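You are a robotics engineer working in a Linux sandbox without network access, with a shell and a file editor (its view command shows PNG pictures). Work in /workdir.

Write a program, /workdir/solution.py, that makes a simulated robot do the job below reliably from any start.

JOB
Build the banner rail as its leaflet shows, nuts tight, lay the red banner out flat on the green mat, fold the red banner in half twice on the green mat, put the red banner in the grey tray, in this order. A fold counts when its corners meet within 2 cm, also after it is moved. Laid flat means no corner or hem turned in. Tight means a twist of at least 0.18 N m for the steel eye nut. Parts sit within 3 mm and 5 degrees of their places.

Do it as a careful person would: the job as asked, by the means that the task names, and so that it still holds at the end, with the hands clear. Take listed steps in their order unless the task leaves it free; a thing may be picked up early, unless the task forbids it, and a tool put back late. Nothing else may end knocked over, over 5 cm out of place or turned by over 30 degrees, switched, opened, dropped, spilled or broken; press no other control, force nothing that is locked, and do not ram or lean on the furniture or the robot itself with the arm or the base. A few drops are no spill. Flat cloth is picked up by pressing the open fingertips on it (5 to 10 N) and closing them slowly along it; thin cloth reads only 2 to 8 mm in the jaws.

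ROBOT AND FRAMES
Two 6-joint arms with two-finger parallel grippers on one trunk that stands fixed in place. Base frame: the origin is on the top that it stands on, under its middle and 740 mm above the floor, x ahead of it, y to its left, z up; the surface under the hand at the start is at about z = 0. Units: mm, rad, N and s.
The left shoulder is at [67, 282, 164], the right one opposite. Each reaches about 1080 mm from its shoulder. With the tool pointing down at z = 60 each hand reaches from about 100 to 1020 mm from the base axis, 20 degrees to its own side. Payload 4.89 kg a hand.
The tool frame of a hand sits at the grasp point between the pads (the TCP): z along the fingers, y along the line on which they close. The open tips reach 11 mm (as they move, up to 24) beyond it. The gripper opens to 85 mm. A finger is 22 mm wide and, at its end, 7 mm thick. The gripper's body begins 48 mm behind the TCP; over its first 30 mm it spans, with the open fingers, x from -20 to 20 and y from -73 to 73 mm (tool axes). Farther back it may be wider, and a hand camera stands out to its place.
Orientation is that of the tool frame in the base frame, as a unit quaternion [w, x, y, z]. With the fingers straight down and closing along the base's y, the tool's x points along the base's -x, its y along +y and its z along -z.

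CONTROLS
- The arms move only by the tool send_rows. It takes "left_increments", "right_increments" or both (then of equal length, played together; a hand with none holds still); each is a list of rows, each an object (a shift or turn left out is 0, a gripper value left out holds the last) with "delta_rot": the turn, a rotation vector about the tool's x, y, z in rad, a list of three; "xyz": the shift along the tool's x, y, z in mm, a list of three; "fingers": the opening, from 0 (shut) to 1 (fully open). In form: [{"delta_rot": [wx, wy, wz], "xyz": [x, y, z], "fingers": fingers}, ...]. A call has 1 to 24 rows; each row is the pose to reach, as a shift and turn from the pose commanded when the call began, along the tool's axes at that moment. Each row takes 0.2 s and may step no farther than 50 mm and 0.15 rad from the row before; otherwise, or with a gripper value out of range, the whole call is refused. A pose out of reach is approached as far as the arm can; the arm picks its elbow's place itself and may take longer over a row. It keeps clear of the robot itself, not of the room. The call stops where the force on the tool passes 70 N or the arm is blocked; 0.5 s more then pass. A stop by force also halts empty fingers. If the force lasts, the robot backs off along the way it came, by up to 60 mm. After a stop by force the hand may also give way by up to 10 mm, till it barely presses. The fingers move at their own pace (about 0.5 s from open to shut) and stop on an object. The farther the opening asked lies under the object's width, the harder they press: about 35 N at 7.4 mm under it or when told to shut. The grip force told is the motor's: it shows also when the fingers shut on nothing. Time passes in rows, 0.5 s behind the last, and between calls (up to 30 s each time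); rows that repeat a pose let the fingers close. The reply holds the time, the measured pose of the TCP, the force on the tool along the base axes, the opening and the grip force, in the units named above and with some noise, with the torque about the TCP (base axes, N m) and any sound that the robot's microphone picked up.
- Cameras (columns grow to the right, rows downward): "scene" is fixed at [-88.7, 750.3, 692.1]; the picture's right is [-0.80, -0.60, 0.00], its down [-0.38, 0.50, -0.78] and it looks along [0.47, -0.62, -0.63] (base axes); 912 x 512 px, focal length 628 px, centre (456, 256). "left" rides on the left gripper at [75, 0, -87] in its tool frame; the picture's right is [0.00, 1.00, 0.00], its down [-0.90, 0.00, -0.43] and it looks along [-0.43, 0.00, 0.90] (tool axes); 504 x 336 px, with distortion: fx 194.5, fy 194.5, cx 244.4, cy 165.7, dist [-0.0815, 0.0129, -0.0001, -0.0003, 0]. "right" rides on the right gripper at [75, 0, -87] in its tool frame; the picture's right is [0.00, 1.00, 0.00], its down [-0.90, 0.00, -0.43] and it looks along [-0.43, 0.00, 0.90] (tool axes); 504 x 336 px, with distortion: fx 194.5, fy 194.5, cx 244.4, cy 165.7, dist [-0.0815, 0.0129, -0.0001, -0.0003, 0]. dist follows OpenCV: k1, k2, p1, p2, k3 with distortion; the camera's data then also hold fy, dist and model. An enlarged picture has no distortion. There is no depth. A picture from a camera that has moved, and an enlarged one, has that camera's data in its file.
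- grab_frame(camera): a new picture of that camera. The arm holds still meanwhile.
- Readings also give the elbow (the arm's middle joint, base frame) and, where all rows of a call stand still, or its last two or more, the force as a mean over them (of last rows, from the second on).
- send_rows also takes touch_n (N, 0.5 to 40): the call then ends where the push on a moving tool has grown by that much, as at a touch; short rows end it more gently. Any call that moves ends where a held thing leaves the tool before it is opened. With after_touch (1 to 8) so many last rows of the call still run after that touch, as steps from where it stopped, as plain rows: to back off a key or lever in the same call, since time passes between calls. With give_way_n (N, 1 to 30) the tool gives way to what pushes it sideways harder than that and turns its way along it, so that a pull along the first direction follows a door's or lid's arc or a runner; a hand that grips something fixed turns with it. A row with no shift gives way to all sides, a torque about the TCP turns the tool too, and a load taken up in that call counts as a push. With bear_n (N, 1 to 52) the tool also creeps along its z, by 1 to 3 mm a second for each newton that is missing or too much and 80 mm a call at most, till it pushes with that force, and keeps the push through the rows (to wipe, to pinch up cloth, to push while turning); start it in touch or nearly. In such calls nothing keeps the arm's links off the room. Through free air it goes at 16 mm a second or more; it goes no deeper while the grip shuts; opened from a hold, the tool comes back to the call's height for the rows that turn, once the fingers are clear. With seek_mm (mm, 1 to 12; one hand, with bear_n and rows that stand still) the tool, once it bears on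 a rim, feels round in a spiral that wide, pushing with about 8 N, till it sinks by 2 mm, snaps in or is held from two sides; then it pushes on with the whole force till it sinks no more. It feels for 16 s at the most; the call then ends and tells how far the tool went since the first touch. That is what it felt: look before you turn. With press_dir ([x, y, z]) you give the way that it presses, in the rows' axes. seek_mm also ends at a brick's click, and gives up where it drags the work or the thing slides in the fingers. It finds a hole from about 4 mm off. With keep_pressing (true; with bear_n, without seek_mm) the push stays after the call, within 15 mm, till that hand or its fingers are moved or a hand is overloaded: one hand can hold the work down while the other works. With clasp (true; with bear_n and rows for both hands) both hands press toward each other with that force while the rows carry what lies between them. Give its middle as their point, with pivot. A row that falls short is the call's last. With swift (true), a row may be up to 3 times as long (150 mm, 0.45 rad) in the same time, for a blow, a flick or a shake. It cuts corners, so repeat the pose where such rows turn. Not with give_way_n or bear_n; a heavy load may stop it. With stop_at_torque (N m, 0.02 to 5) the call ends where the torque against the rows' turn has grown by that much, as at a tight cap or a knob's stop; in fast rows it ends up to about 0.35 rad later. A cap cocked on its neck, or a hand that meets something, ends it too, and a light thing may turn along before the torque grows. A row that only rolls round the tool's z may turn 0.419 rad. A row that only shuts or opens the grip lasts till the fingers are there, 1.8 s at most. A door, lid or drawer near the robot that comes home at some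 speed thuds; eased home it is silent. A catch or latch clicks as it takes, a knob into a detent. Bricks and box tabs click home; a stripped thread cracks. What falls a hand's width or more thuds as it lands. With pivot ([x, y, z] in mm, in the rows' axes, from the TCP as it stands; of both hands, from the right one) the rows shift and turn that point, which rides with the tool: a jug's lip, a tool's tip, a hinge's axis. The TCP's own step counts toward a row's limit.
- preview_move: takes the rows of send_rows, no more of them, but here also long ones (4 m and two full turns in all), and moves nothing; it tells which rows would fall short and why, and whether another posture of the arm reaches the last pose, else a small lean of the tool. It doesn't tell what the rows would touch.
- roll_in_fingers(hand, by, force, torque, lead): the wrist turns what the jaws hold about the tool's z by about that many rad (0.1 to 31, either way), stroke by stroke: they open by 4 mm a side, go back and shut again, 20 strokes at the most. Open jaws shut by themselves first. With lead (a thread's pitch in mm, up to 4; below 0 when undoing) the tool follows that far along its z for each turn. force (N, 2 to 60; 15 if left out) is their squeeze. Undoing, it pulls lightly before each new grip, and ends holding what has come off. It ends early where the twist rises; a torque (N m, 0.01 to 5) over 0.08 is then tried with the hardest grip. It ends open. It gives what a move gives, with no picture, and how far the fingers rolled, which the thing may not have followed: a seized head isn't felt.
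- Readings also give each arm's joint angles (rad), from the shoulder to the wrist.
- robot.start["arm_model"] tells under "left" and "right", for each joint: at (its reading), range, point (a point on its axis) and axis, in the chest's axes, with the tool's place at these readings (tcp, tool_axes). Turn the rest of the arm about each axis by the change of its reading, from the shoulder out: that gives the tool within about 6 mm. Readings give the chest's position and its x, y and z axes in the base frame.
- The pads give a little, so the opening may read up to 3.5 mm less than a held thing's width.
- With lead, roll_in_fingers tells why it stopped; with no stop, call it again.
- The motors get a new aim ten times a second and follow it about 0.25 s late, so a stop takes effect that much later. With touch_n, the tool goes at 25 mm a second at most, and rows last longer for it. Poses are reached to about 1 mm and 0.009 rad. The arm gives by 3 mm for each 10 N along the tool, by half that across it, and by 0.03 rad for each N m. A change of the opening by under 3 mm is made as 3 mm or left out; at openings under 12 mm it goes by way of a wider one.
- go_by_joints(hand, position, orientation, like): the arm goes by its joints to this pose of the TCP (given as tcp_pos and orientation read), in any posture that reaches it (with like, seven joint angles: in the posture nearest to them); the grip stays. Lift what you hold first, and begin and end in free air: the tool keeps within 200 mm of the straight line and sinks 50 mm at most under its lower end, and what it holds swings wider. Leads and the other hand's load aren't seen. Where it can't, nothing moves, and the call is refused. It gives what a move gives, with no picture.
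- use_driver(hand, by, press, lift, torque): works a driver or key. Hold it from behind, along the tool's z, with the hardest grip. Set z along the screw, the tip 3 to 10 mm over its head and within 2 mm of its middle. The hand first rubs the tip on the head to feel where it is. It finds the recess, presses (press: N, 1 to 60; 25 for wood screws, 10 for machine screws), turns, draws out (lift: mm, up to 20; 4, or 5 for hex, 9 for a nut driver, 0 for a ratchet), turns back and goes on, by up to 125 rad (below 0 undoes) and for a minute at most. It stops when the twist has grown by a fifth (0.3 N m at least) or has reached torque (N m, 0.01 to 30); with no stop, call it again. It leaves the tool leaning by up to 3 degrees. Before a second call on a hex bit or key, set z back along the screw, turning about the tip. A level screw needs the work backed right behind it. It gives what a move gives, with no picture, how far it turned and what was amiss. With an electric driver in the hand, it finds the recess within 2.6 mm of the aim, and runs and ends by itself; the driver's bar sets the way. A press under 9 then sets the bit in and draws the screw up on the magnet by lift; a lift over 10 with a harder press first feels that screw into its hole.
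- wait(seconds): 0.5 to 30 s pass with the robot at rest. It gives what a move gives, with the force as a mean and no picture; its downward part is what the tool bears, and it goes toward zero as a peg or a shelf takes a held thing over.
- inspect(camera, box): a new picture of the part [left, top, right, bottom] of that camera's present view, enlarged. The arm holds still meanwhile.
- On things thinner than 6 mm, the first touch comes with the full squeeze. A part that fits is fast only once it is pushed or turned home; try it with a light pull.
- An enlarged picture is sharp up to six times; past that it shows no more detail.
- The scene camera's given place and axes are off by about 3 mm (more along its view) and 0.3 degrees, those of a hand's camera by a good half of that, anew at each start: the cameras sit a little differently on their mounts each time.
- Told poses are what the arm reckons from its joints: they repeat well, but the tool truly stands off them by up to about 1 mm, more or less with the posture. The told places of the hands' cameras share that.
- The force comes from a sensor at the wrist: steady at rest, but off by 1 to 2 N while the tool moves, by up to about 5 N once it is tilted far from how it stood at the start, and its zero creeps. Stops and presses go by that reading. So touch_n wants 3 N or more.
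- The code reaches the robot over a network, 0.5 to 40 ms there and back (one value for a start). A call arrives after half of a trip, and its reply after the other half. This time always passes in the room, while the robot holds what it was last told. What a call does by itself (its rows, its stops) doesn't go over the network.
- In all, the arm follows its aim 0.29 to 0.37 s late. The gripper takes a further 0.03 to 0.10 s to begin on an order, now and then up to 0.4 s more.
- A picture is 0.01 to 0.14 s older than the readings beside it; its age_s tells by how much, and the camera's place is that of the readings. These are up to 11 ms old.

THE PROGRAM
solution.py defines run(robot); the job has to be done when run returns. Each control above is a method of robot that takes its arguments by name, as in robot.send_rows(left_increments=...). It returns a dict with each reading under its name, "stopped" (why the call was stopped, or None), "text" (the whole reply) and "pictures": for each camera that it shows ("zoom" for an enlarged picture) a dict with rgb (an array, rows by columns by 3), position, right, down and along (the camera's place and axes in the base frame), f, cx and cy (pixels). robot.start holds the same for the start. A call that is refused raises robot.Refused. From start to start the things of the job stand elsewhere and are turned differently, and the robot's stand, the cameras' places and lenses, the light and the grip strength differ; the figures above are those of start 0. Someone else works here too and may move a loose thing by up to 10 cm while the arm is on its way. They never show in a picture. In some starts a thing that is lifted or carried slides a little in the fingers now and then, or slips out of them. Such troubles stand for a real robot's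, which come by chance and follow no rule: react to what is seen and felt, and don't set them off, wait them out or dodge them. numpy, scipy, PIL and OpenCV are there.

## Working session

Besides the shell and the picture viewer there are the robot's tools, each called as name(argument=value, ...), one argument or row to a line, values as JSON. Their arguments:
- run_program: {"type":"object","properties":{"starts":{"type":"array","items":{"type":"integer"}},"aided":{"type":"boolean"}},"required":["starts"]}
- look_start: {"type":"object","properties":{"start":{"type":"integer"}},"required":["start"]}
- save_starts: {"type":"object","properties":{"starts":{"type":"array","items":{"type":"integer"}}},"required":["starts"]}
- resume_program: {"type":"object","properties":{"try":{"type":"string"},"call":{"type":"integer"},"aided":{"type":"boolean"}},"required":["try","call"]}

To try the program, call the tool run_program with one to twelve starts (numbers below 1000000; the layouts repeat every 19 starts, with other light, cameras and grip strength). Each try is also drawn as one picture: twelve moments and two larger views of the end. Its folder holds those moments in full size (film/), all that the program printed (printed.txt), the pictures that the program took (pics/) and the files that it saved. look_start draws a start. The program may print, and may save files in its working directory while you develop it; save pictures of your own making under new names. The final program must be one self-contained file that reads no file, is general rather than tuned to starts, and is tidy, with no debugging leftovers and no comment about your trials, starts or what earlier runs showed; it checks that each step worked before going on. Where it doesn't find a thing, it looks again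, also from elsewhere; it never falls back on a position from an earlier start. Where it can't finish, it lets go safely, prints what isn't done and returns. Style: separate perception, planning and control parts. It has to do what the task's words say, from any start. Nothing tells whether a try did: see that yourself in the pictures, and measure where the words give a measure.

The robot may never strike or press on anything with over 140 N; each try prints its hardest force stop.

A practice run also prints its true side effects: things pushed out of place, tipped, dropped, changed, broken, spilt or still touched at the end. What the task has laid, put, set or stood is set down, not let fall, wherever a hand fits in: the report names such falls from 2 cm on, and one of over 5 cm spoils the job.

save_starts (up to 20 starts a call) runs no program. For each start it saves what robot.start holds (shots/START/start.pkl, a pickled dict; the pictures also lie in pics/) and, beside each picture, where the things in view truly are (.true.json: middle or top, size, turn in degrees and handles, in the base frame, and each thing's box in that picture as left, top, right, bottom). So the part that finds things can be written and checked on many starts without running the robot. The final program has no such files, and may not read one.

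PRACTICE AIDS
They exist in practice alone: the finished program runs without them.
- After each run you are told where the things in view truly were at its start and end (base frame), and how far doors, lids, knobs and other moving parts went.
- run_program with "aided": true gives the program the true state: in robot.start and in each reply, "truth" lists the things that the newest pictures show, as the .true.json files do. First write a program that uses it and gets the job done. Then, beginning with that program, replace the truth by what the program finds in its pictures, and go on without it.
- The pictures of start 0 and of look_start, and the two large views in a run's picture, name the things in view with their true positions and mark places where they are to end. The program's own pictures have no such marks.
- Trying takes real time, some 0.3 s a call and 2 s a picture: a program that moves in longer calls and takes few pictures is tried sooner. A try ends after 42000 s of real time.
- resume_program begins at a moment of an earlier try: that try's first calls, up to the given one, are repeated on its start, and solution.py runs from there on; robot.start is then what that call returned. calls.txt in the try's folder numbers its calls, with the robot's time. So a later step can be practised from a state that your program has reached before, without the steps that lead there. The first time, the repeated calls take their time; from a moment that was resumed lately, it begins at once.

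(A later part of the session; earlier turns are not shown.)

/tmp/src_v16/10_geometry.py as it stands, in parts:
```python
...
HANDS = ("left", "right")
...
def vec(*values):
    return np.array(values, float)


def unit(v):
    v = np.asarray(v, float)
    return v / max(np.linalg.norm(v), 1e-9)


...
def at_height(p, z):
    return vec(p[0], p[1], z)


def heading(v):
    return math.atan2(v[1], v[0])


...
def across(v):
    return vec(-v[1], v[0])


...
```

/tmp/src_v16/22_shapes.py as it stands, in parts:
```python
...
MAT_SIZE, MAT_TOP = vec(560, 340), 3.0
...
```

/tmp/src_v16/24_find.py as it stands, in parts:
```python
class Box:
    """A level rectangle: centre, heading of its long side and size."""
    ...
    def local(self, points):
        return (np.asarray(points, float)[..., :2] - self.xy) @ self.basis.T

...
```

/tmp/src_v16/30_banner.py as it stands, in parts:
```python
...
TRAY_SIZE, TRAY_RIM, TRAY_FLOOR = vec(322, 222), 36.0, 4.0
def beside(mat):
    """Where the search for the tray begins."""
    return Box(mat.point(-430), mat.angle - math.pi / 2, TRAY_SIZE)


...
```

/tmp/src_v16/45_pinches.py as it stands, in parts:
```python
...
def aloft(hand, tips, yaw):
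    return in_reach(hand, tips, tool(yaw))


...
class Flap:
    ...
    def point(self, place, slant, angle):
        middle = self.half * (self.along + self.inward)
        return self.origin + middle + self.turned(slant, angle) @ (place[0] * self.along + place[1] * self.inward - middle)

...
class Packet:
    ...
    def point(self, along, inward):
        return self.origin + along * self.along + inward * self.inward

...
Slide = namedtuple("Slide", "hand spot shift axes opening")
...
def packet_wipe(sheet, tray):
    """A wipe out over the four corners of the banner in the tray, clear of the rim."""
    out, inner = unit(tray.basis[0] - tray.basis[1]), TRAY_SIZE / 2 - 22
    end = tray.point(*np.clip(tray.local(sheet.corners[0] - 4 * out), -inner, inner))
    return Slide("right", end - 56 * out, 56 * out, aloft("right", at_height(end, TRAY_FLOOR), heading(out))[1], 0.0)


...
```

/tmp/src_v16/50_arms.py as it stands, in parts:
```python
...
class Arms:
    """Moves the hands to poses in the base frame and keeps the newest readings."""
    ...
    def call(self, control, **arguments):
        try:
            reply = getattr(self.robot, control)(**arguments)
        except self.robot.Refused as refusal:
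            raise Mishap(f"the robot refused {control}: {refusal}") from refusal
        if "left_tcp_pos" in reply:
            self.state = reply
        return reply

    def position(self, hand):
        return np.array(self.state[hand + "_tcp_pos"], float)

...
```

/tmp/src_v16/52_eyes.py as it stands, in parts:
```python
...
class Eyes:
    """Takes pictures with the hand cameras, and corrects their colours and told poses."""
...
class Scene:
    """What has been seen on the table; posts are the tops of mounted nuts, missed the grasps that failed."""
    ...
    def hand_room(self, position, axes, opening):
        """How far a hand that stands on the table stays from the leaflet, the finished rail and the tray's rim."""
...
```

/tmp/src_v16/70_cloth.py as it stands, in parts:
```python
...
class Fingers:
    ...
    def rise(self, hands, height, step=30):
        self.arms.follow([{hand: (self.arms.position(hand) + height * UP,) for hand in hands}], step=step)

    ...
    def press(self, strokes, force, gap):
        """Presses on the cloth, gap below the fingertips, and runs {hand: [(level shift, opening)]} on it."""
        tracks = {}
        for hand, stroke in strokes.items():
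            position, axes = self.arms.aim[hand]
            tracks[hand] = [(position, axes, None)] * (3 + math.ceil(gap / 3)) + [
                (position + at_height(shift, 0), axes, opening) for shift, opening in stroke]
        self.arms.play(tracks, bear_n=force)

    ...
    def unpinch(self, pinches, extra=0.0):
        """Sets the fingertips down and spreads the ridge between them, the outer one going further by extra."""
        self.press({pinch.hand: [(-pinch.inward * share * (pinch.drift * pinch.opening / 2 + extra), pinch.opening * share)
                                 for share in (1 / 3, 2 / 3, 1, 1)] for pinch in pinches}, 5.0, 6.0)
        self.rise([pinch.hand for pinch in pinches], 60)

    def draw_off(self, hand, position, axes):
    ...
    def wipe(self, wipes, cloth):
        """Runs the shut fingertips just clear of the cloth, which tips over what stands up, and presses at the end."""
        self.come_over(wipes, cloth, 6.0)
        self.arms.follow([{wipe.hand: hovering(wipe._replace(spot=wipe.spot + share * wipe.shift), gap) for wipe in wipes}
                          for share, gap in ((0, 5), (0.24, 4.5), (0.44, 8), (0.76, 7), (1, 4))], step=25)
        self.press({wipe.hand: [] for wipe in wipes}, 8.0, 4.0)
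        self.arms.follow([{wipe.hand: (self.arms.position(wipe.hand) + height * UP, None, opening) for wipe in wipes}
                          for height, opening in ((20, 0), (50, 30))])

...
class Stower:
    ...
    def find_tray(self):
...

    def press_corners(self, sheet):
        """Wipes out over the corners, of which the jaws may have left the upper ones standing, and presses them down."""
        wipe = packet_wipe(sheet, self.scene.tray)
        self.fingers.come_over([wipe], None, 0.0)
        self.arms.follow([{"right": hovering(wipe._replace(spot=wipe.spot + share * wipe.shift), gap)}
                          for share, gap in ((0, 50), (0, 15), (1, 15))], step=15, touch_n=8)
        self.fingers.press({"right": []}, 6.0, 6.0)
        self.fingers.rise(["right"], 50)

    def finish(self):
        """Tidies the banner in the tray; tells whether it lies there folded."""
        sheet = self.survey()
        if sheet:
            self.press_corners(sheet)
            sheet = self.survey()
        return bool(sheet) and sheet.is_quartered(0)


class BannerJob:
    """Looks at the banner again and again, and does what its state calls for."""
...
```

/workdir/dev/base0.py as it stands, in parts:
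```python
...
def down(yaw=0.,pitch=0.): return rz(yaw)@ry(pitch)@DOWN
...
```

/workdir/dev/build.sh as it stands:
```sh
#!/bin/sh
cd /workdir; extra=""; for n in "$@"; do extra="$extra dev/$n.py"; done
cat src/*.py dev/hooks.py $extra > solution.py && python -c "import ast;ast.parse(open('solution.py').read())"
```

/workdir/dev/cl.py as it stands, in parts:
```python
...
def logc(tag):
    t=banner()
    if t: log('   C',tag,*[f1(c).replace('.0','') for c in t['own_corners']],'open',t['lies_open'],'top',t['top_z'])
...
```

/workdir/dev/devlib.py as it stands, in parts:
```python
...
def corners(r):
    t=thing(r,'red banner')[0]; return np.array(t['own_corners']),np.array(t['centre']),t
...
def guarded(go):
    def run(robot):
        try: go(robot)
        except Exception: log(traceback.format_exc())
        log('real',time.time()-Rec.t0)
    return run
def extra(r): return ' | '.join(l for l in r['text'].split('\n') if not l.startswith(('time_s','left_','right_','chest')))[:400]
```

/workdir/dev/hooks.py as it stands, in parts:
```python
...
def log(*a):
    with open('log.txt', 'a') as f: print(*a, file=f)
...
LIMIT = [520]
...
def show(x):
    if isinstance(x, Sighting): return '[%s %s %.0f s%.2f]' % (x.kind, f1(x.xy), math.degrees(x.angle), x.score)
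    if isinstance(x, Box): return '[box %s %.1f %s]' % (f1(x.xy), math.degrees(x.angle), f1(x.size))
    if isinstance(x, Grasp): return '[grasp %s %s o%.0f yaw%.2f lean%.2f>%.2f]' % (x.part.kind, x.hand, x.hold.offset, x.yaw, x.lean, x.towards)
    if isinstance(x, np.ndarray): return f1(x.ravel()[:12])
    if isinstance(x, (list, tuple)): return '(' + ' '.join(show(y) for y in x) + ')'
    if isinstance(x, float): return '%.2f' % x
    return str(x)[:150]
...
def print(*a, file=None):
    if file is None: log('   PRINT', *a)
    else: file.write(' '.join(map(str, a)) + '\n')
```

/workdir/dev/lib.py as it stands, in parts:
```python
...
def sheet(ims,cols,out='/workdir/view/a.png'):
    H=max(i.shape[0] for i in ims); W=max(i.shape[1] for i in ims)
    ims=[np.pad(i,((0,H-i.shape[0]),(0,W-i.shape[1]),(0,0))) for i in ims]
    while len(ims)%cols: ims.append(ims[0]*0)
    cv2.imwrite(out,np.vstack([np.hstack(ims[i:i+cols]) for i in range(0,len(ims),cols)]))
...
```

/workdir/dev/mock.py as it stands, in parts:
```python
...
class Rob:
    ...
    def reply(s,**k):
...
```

```bash
cd /workdir; sed -n '/091_/,/092_look/p' runs/108_start436/log.txt | cut -c1-200; sed -n '/086_survey/,/091_/p' runs/108_start436/log.txt | cut -c1-200; grep -n "LEAFLET" src/*.py | cut -c1-170
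```

```text
367   pic 091_expect_unmoved
368 541.0 come_down<pinch  l(381.1,-17.7,33.3) F(-0.2,0.2,0.5) T0.01 j-0.53 w43.7 
369 543.6 press<pinch bear_n=7 l(361.7,-26.0,30.6) F(1.9,1.5,6.6) T0.02 j-0.49 w6.1 
370 545.5 rise<pinch  l(361.4,-26.0,55.1) F(-0.1,0.2,-0.4) T0.01 j-0.49 w3.6 
   C pinched True (372,2,9) (402,-62,4) (355,-301,4) (407,-353,42) open 0.32 top 97.0
   = OPP
371 548.3 carry<lay  l(223.2,59.9,282.6) F(0.0,0.8,-0.3) T-0.02 j-0.29 w3.6 r(226.1,-250.8,283.2) F(-0.8,0.5,1.0) T0.02 j-0.52 w2.1 
372 549.5 carry<tauten  l(223.2,69.5,283.7) F(-0.2,0.7,-0.3) T-0.03 j-0.31 w3.6 r(226.5,-260.0,282.9) F(-0.7,0.5,0.3) T0.03 j-0.55 w2.1 
373 550.8 carry<tauten  l(222.9,79.8,283.6) F(0.0,-0.1,-0.2) T-0.02 j-0.33 w3.6 r(227.1,-269.8,283.0) F(-0.5,0.7,1.0) T0.03 j-0.57 w2.1 
374 552.0 carry<tauten  l(222.5,84.8,283.2) F(-0.1,-0.5,-0.3) T-0.02 j-0.34 w3.6 r(226.9,-275.3,282.8) F(-0.5,0.6,1.1) T0.02 j-0.59 w2.1 
375 553.2 carry<tauten  l(222.9,89.8,284.1) F(0.3,-1.8,-0.1) T-0.03 j-0.35 w3.6 r(227.8,-279.9,283.8) F(-0.5,1.9,0.9) T-0.01 j-0.61 w2.1 
   C taut 370 (230,119,239) (251,79,116) (213,-335,111) (255,-273,204) open 0.15 top 290.0
376 556.3 carry<lay  l(493.3,68.5,34.3) F(-0.6,1.0,0.9) T-0.02 j-0.65 w3.6 r(492.8,-261.8,34.8) F(-1.8,-1.3,4.8) T0.00 j-0.77 w2.1 
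   C laid (503,103,10) (380,55,4) (372,-318,4) (501,-258,4) open 0.61 top 40.0
377 558.7 press<unpinch bear_n=5 l(530.7,88.4,29.2) F(-2.5,1.6,4.8) T0.07 j-0.70 w44.7 
378 560.0 rise<unpinch  l(530.4,88.5,90.1) F(-0.6,0.0,0.2) T0.00 j-0.70 w44.3 
379 561.8 look_from_left<take_next_corner  l(348.2,24.1,311.1) F(-0.5,0.2,0.2) T0.02 j0.67 w44.3 
380   pic 092_look_from_left
346   pic 086_survey
   C survey (501,-236,4) (549,-266,1) (394,76,4) (534,118,4) open 0.36 top 36.0
   = STEP survey area 0.36/o0.36
   = sheet sides (537.6,157.5,236.0,236.9) gaps (25.9,1.3,1.4,84.3) dents (37.9,20.4,60.9,86.6) skew 136 (530.3,146.8) (401.1,56.7) (444.4,-175.3) (543.0,-390.7)
   = pinch [r (532.2,74.3) in-106 yaw2.86]
347 509.6 come_over<come_down  l(402.9,343.3,279.9) F(-0.1,1.0,-0.7) T0.01 j-0.17 w44.1 r(482.2,89.0,103.1) F(-0.7,1.3,-0.3) T-0.13 j-2.09 w44.7 
348   pic 087_expect_unmoved
349 510.9 come_down<pinch  r(512.7,79.6,40.9) F(-0.8,1.2,0.0) T-0.09 j-2.14 w44.3 
350 513.9 press<pinch bear_n=7 r(514.1,58.0,32.3) F(1.0,4.4,9.6) T-0.15 j-2.17 w6.1 
351 515.2 rise<pinch  r(514.0,57.4,56.9) F(-0.9,0.9,-1.3) T-0.11 j-2.17 w2.1 
   C pinched True (501,-235,4) (549,-266,1) (396,72,4) (514,105,13) open 0.35 top 48.0
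   = COR
352 519.1 carry<draw_out  r(373.9,122.9,513.1) F(-0.8,0.2,0.8) T0.02 j0.01 w2.1 
353 522.7 carry<draw_out  r(372.0,-336.8,97.7) F(-0.2,0.4,0.9) T0.02 j-0.99 w2.1 
354 524.4 look_from_left<take_opposite_corner  l(348.7,22.8,309.6) F(-0.2,0.5,0.3) T0.01 j0.67 w44.1 
355   pic 088_look_from_left
   C look (415,37,22) (422,-26,4) (356,-286,32) (405,-353,39) open 0.33 top 97.0
   = tips (464.4,-216.5) k2.0 d167 (464.7,15.0) k1.6 d371 (354.4,-216.5) k0.5 d141 (362.2,8.9) k0.1 d353 (416.9,33.8) k-0.1 d380
   = pinch [l (454.7,-25.4) in-88 yaw0.04]
356 525.9 come_over<come_down  l(455.9,-25.6,100.8) F(0.1,0.1,0.0) T0.01 j0.66 w44.1 
357   pic 089_expect_unmoved
358 527.2 come_down<pinch  l(455.6,-25.9,33.7) F(0.3,0.3,0.4) T0.01 j0.66 w44.1 
359 530.4 press<pinch bear_n=7 l(457.3,-48.1,30.2) F(0.4,2.3,7.9) T0.00 j0.69 w0.0 
360 531.7 rise<pinch  l(457.5,-48.1,54.8) F(-0.3,1.2,-0.1) T0.01 j0.69 w0.0 
361 532.7 rise<pinch  l(458.1,-47.8,34.5) F(0.1,0.2,1.2) T0.02 j0.69 w0.0 
   C laid (426,9,10) (414,-67,4) (352,-302,4) (408,-353,43) open 0.32 top 97.0
362 535.1 press<unpinch bear_n=5 l(456.7,-26.5,32.6) F(0.7,0.4,-0.2) T0.01 j0.66 w43.7 
363 536.2 rise<unpinch  l(456.9,-26.2,93.2) F(0.2,0.9,0.6) T0.01 j0.66 w43.7 
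   C pinched False (420,17,14) (418,-57,4) (352,-302,4) (408,-353,43) open 0.33 top 97.0
364 537.8 look_from_left<take_opposite_corner  l(348.0,22.9,310.5) F(0.2,0.0,-0.5) T0.01 j0.67 w43.7 
365   pic 090_look_from_left
   C look (420,17,14) (418,-57,4) (352,-302,4) (408,-353,43) open 0.33 top 97.0
   = tips (464.4,-216.5) k2.2 d167 (339.4,-216.5) k0.5 d144 (364.0,-6.5) k0.3 d338 (418.1,14.1) k0.0 d361 (460.9,-24.8) k-1.0 d332
   = pinch [l (380.8,-17.6) in-160 yaw-1.22]
366 539.7 come_over<come_down  l(380.5,-17.4,100.5) F(-0.4,1.2,0.5) T0.01 j-0.53 w43.7 
367   pic 091_expect_unmoved
src/22_shapes.py:7:LEAFLET_DEPTH, LEAFLET_SLOPE = 195.0, 1.38
src/24_find.py:52:    return Box(edge.point((span.max() + span.min()) / 2, -LEAFLET_DEPTH / 2), edge.angle,
src/24_find.py:53:               (np.ptp(span) + 20, LEAFLET_DEPTH))
src/40_grasps.py:30:    slope = LEAFLET_SLOPE * np.minimum(LEAFLET_DEPTH / 2 - side, LEAFLET_DEPTH)
src/40_grasps.py:31:    over = (points[:, 2] - slope) / math.hypot(1, LEAFLET_SLOPE)
```

```bash
cd /workdir; grep -h "STOP" runs/{08,09,10}*/log.txt | sed 's/.*STOP //' | cut -c1-32 | sort | uniq -c; grep "STOP" runs/{08,09,10}*/log.txt | grep -v "changed by as much\|held thing left\|the torque\|the twist" | cut -c1-240 | tail -30
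```

```text
     43 it sank and bears again, or is h
   1849 the force on the tool changed by
     14 the force on the tool passed its
     44 the held thing left the tool; th
    206 the torque grew by the amount as
runs/090_start403/log.txt:134 149.0 thread_on<fit_spacer bear_n=8 seek_mm=3 r(438.0,185.9,58.2) F(-0.9,-0.6,6.0) T0.02 j0.83 w17.3 STOP it sank and bears again, or is held from two 
runs/098_start407/log.txt:103 110.6 thread_on<_thread bear_n=8 seek_mm=3 r(207.4,185.7,58.2) F(-0.4,-0.6,6.2) T0.01 j1.11 w17.2 STOP it sank and bears again, or is held from two 
runs/098_start407/log.txt:156 169.7 thread_on<_thread bear_n=8 seek_mm=3 r(436.0,186.3,57.7) F(-0.7,-0.5,6.2) T0.00 j0.83 w17.2 STOP it sank and bears again, or is held from two 
runs/098_start408/log.txt:66 80.2 thread_on<_thread bear_n=8 seek_mm=3 r(259.1,233.5,58.1) F(-0.4,0.2,7.0) T0.00 j1.08 w17.6 STOP it sank and bears again, or is held from two 
runs/098_start408/log.txt:104 121.2 thread_on<_thread bear_n=8 seek_mm=3 r(486.6,233.0,58.4) F(-0.8,0.3,7.5) T-0.02 j0.83 w18.0 STOP it sank and bears again, or is held from two 
runs/098_start410/log.txt:100 113.6 thread_on<_thread bear_n=8 seek_mm=3 r(488.7,234.8,58.8) F(-0.3,-1.1,5.8) T0.02 j0.82 w18.1 STOP it sank and bears again, or is held from two 
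runs/100_start2025/log.txt:69 93.0 thread_on<fit_spacer bear_n=8 seek_mm=3 r(256.1,236.1,58.4) F(0.4,-1.4,5.0) T-0.01 j1.09 w17.3 STOP it sank and bears again, or is held from two 
runs/100_start2025/log.txt:102 132.2 thread_on<fit_spacer bear_n=8 seek_mm=3 r(486.3,235.1,58.2) F(0.7,-0.2,6.0) T0.00 j0.82 w17.3 STOP it sank and bears again, or is held from two 
runs/100_start2026/log.txt:68 79.2 thread_on<fit_spacer bear_n=8 seek_mm=3 r(254.0,184.9,58.3) F(0.5,-1.2,6.8) T0.00 j1.05 w17.6 STOP it sank and bears again, or is held from two 
runs/100_start406/log.txt:70 80.4 thread_on<fit_spacer bear_n=8 seek_mm=3 r(256.8,235.4,58.6) F(-0.3,-0.5,6.2) T0.02 j1.08 w18.0 STOP it sank and bears again, or is held from two 
runs/100_start413/log.txt:84 94.6 thread_on<fit_spacer bear_n=8 seek_mm=3 r(434.8,183.0,59.1) F(-1.5,-0.3,6.7) T-0.02 j0.83 w17.2 STOP it sank and bears again, or is held from two 
runs/100_start419/log.txt:68 78.9 thread_on<fit_spacer bear_n=8 seek_mm=3 r(254.7,235.1,58.2) F(0.1,-0.6,6.5) T0.00 j1.09 w18.0 STOP it sank and bears again, or is held from two 
runs/100_start419/log.txt:91 102.5 thread_on<fit_spacer bear_n=8 seek_mm=3 r(486.7,234.6,58.9) F(-0.3,-1.3,5.2) T0.01 j0.82 w17.1 STOP it sank and bears again, or is held from two 
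runs/100_start423/log.txt:77 84.5 thread_on<fit_spacer bear_n=8 seek_mm=3 r(256.7,235.5,58.1) F(-0.5,-0.9,6.0) T0.04 j1.08 w17.6 STOP it sank and bears again, or is held from two 
runs/100_start423/log.txt:94 109.0 thread_on<fit_spacer bear_n=8 seek_mm=3 r(488.3,233.0,59.2) F(0.1,-1.3,6.7) T0.01 j0.81 w17.2 STOP it sank and bears again, or is held from two 
runs/101_start426/log.txt:25 30.9 drag_aside<fit_strip bear_n=8 r(321.7,134.0,23.9) F(0.3,4.9,0.2) T0.07 j0.89 w0.0 STOP the force on the tool passed its limit at 76 
runs/101_start426/log.txt:41 50.9 drag_aside<fit_strip bear_n=8 r(321.7,133.8,24.0) F(0.6,4.6,0.4) T-0.03 j0.89 w0.0 STOP the force on the tool passed its limit at 77 
runs/101_start426/log.txt:57 70.6 drag_aside<fit_strip bear_n=8 r(321.2,134.0,24.0) F(0.6,5.7,0.4) T-0.04 j0.89 w0.0 STOP the force on the tool passed its limit at 77 
runs/101_start426/log.txt:73 90.1 drag_aside<fit_strip bear_n=8 r(321.2,133.9,24.1) F(0.3,5.9,0.6) T-0.01 j0.89 w0.0 STOP the force on the tool passed its limit at 77 
runs/101_start426/log.txt:89 111.5 drag_aside<fit_strip bear_n=8 r(321.9,133.9,24.0) F(0.2,5.0,0.0) T-0.05 j0.89 w0.0 STOP the force on the tool passed its limit at 77 
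runs/101_start426/log.txt:105 133.1 drag_aside<fit_strip bear_n=8 r(322.2,134.1,24.3) F(0.7,5.4,-0.4) T-0.03 j0.89 w0.0 STOP the force on the tool passed its limit at 78 
runs/101_start426/log.txt:121 154.7 drag_aside<fit_strip bear_n=8 r(322.2,133.9,24.2) F(0.6,4.9,0.3) T-0.03 j0.89 w0.0 STOP the force on the tool passed its limit at 77 
runs/101_start426/log.txt:137 174.3 drag_aside<fit_strip bear_n=8 r(321.3,133.8,24.0) F(0.4,5.5,0.0) T-0.05 j0.89 w0.0 STOP the force on the tool passed its limit at 80 
runs/101_start426/log.txt:153 193.9 drag_aside<fit_strip bear_n=8 r(325.5,133.8,24.1) F(0.1,5.7,0.7) T-0.04 j0.88 w0.0 STOP the force on the tool passed its limit at 79 
runs/101_start426/log.txt:169 215.3 drag_aside<fit_strip bear_n=8 r(322.1,133.9,24.1) F(0.7,5.8,0.8) T-0.02 j0.89 w0.0 STOP the force on the tool passed its limit at 77 
runs/101_start426/log.txt:185 237.0 drag_aside<fit_strip bear_n=8 r(320.6,134.0,24.0) F(0.1,3.5,0.1) T-0.03 j0.89 w0.0 STOP the force on the tool passed its limit at 76 
runs/101_start426/log.txt:201 258.4 drag_aside<fit_strip bear_n=8 r(320.8,133.8,24.1) F(0.5,5.6,0.5) T-0.01 j0.89 w0.0 STOP the force on the tool passed its limit at 77 
runs/102_start426/log.txt:161 160.7 thread_on<fit_spacer bear_n=8 seek_mm=3 r(206.9,182.8,58.6) F(0.1,-0.7,6.7) T0.00 j1.11 w17.3 STOP it sank and bears again, or is held from two 
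runs/108_start433/log.txt:67 78.5 thread_on<fit_spacer bear_n=8 seek_mm=3 r(256.4,232.7,58.7) F(-0.0,-0.6,6.2) T0.01 j1.08 w18.0 STOP it sank and bears again, or is held from two 
runs/108_start437/log.txt:84 100.5 thread_on<fit_spacer bear_n=8 seek_mm=3 r(486.0,232.8,58.3) F(-0.0,-1.1,5.8) T0.00 j0.82 w17.2 STOP it sank and bears again, or is held from two 
```

View /workdir/runs/103_start2040/film.png

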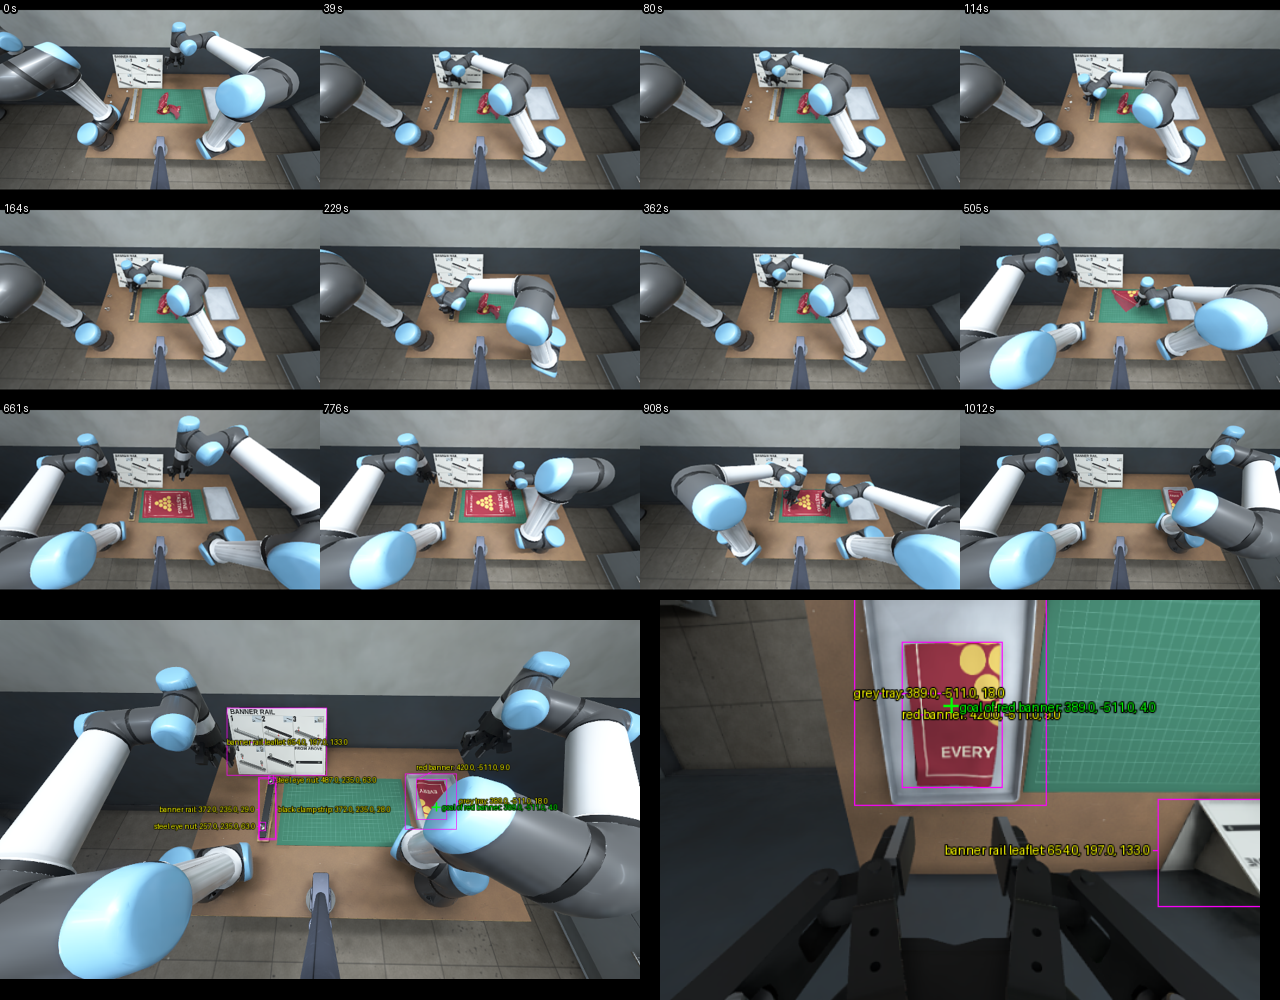

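```bash
cd /workdir; python - <<'EOF'
def sub(path, old, new):
    s=open(path).read(); assert s.count(old)==1,(path,old,s.count(old)); open(path,'w').write(s.replace(old,new))
sub('src/45_pinches.py','''    out, inner = unit(tray.basis[0] - tray.basis[1]), TRAY_SIZE / 2 - 22
    end = tray.point(*np.clip(tray.local(sheet.corners[0] - 4 * out), -inner, inner))
    return Slide("right", end - 56 * out, 56 * out, aloft("right", at_height(end, TRAY_FLOOR), heading(out))[1], 0.0)
''','''    out, inner = unit(tray.basis[0] - tray.basis[1]), TRAY_SIZE / 2 - 28
    end = tray.point(*np.clip(tray.local(sheet.corners[0] - 6 * out), -inner, inner))
    axes = aloft("right", at_height(end, TRAY_FLOOR), heading(across(out)))[1]
    return Slide("right", end - 56 * out, 56 * out, axes, 14.0)
''')
sub('src/70_cloth.py','''    def press_corners(self, sheet):
        """Wipes out over the corners, of which the jaws may have left the upper ones standing, and presses them down."""
''','''    def wipe_corners(self, sheet):
        """Tips over the upper corners if the jaws have left them standing; the jaws stay ajar so as to catch nothing."""
''')
sub('src/70_cloth.py','''                          for share, gap in ((0, 50), (0, 15), (1, 15))], step=15, touch_n=8)
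        self.fingers.press({"right": []}, 6.0, 6.0)
''','''                          for share, gap in ((0, 15), (1, 13))], step=15, touch_n=8)
''')
sub('src/70_cloth.py','self.press_corners(sheet)','self.wipe_corners(sheet)')
sub('src/70_cloth.py','''        """Presses on the cloth, gap below the fingertips, and runs {hand: [(level shift, opening)]} on it."""
''','''        """Presses on the cloth, gap below the fingertips, and runs {hand: [(level shift, opening)]} on it.

        The wait before the stroke allows for the slow approach that a crept zero of the force sensor causes.
        """
''')
sub('src/70_cloth.py','(3 + math.ceil(gap / 3))','(4 + math.ceil(gap / 1.3))')
sub('src/70_cloth.py','self.press({wipe.hand: [] for wipe in wipes}, 8.0, 4.0)','self.press({wipe.hand: [] for wipe in wipes}, 8.0, 2.0)')
sub('src/70_cloth.py','''        """Sets the fingertips down and spreads the ridge between them, the outer one going further by extra."""
        self.press({pinch.hand: [(-pinch.inward * share * (pinch.drift * pinch.opening / 2 + extra), pinch.opening * share)
                                 for share in (1 / 3, 2 / 3, 1, 1)] for pinch in pinches}, 5.0, 6.0)
        self.rise([pinch.hand for pinch in pinches], 60)
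''','''        """Sets the fingertips down and spreads the ridge between them; given room, the outer one goes further by extra."""
        strokes = {}
        for pinch in pinches:
            (position, axes), run = self.arms.aim[pinch.hand], pinch.drift * pinch.opening / 2 + extra
            while run > 6 and self.scene.hand_room(position - at_height(run * pinch.inward, 0), axes, pinch.opening) < 6:
                run -= 6
            strokes[pinch.hand] = [(-pinch.inward * share * run, pinch.opening * share) for share in (1 / 3, 2 / 3, 1, 1)]
        self.press(strokes, 5.0, 6.0)
        self.rise(strokes, 60)
''')
sub('src/50_arms.py','''            self.state = reply
        return reply
''','''            self.state = reply
        if "passed its limit" in (reply.get("stopped") or ""):
            print(f"a hand met something at {reply['time_s']:.0f} s:", *(f"{hand} {self.position(hand)}" for hand in HANDS))
        return reply
''')
EOF
cat > dev/w2.py <<'EOF'
# resume at the end: tidy the banner in the tray
def thing(name):
    return next(t for t in TRUTH['now'] if t['name']==name)
def go(robot):
    LIMIT[0]=robot.start['time_s']+200
    arms=Arms(robot); eyes=Eyes(arms); scene=Scene()
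    r=arms.call('grab_frame',camera='scene'); logc('start')
    m=thing('green mat'); scene.mat=Box(vec(*m.get('centre',m.get('top'))[:2]),math.pi/2,MAT_SIZE)
    scene.tray=beside(scene.mat)
    job=BannerJob(arms,eyes,scene); job.stower.find_tray(); log('tray',show(scene.tray))
    log(job.stower.finish()); arms.call('wait',seconds=3); arms.call('grab_frame',camera='right'); logc('end')
run=guarded(go)
EOF
dev/build.sh f2 w2; grep -n "press(" src/70_cloth.py | cut -c1-150; grep -n "def hand_room" -A12 src/52_eyes.py | head -3
```

```text
97:    def press(self, strokes, force, gap):
115:        self.press(strokes, 7.0, thickness)
131:        self.press(strokes, 5.0, 6.0)
150:        self.press({slide.hand: [] for slide in slides}, 6.0, 9.0)
161:        self.press({wipe.hand: [] for wipe in wipes}, 8.0, 2.0)
522:        self.fingers.press({"left": []}, 7.0, 9.0)
62:    def hand_room(self, position, axes, opening):
63-        """How far a hand that stands on the table stays from the leaflet, the finished rail and the tray's rim."""
64-        body, tips = (position + points @ axes.T for points in (HAND_CORNERS, fingertip_corners(opening + 16)))
```

resume_program(
  try="103_start2038",
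  call=379,
  aided=true,
)

```text
start 2038: the program ran to its end; ended at 654 s after 14 calls; force stops 0; side effects: none; picture: runs/109_start2038/film.png
truly, at the start (base frame, mm): black clamp strip middle [384.0, 306.0, 5.0], turned 0.0 degrees; white nylon spacer middle [284.0, 445.0, 5.0], turned 137.0 degrees; white nylon spacer middle [442.0, 401.0, 5.0], turned 87.0 degrees; steel eye nut middle [171.0, 362.0, 8.0], turned -104.0 degrees; steel eye nut middle [281.0, 382.0, 8.0], turned -63.0 degrees; red banner middle [353.0, -125.0, 26.0], its own corners [[233.0, -179.0, 4.0], [344.0, -186.0, 4.0], [462.0, -229.0, 18.0], [304.0, -120.0, 53.0]], 21% lying open; green mat top [372.0, -100.0, 3.0], turned -90.0 degrees; grey tray top [332.0, -533.0, 4.0], turned -93.0 degrees; banner rail leaflet middle [648.0, 210.0, 133.0], turned -90.0 degrees; banner rail middle [372.0, 235.0, 29.0], turned 0.0 degrees
truly, at the end (base frame, mm): black clamp strip middle [372.0, 235.0, 28.0], turned 0.0 degrees; steel eye nut middle [487.0, 234.0, 63.0], turned -1.0 degrees; steel eye nut middle [257.0, 236.0, 63.0], turned 1.0 degrees; red banner middle [360.0, -539.0, 9.0], its own corners [[458.0, -610.0, 7.0], [455.0, -610.0, 12.0], [464.0, -603.0, 11.0], [458.0, -612.0, 5.0]], 26% lying open; green mat top [372.0, -100.0, 3.0], turned -90.0 degrees; grey tray top [332.0, -533.0, 4.0], turned -93.0 degrees; banner rail middle [372.0, 235.0, 29.0], turned 0.0 degrees; grey tray middle [332.0, -533.0, 18.0], turned -93.0 degrees; banner rail leaflet middle [648.0, 210.0, 133.0], turned -90.0 degrees
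```

```bash
cd /workdir; cp -r src /tmp/src_v17; dev/build.sh f2 v4 v6 f4
```

```text
(no output)
```

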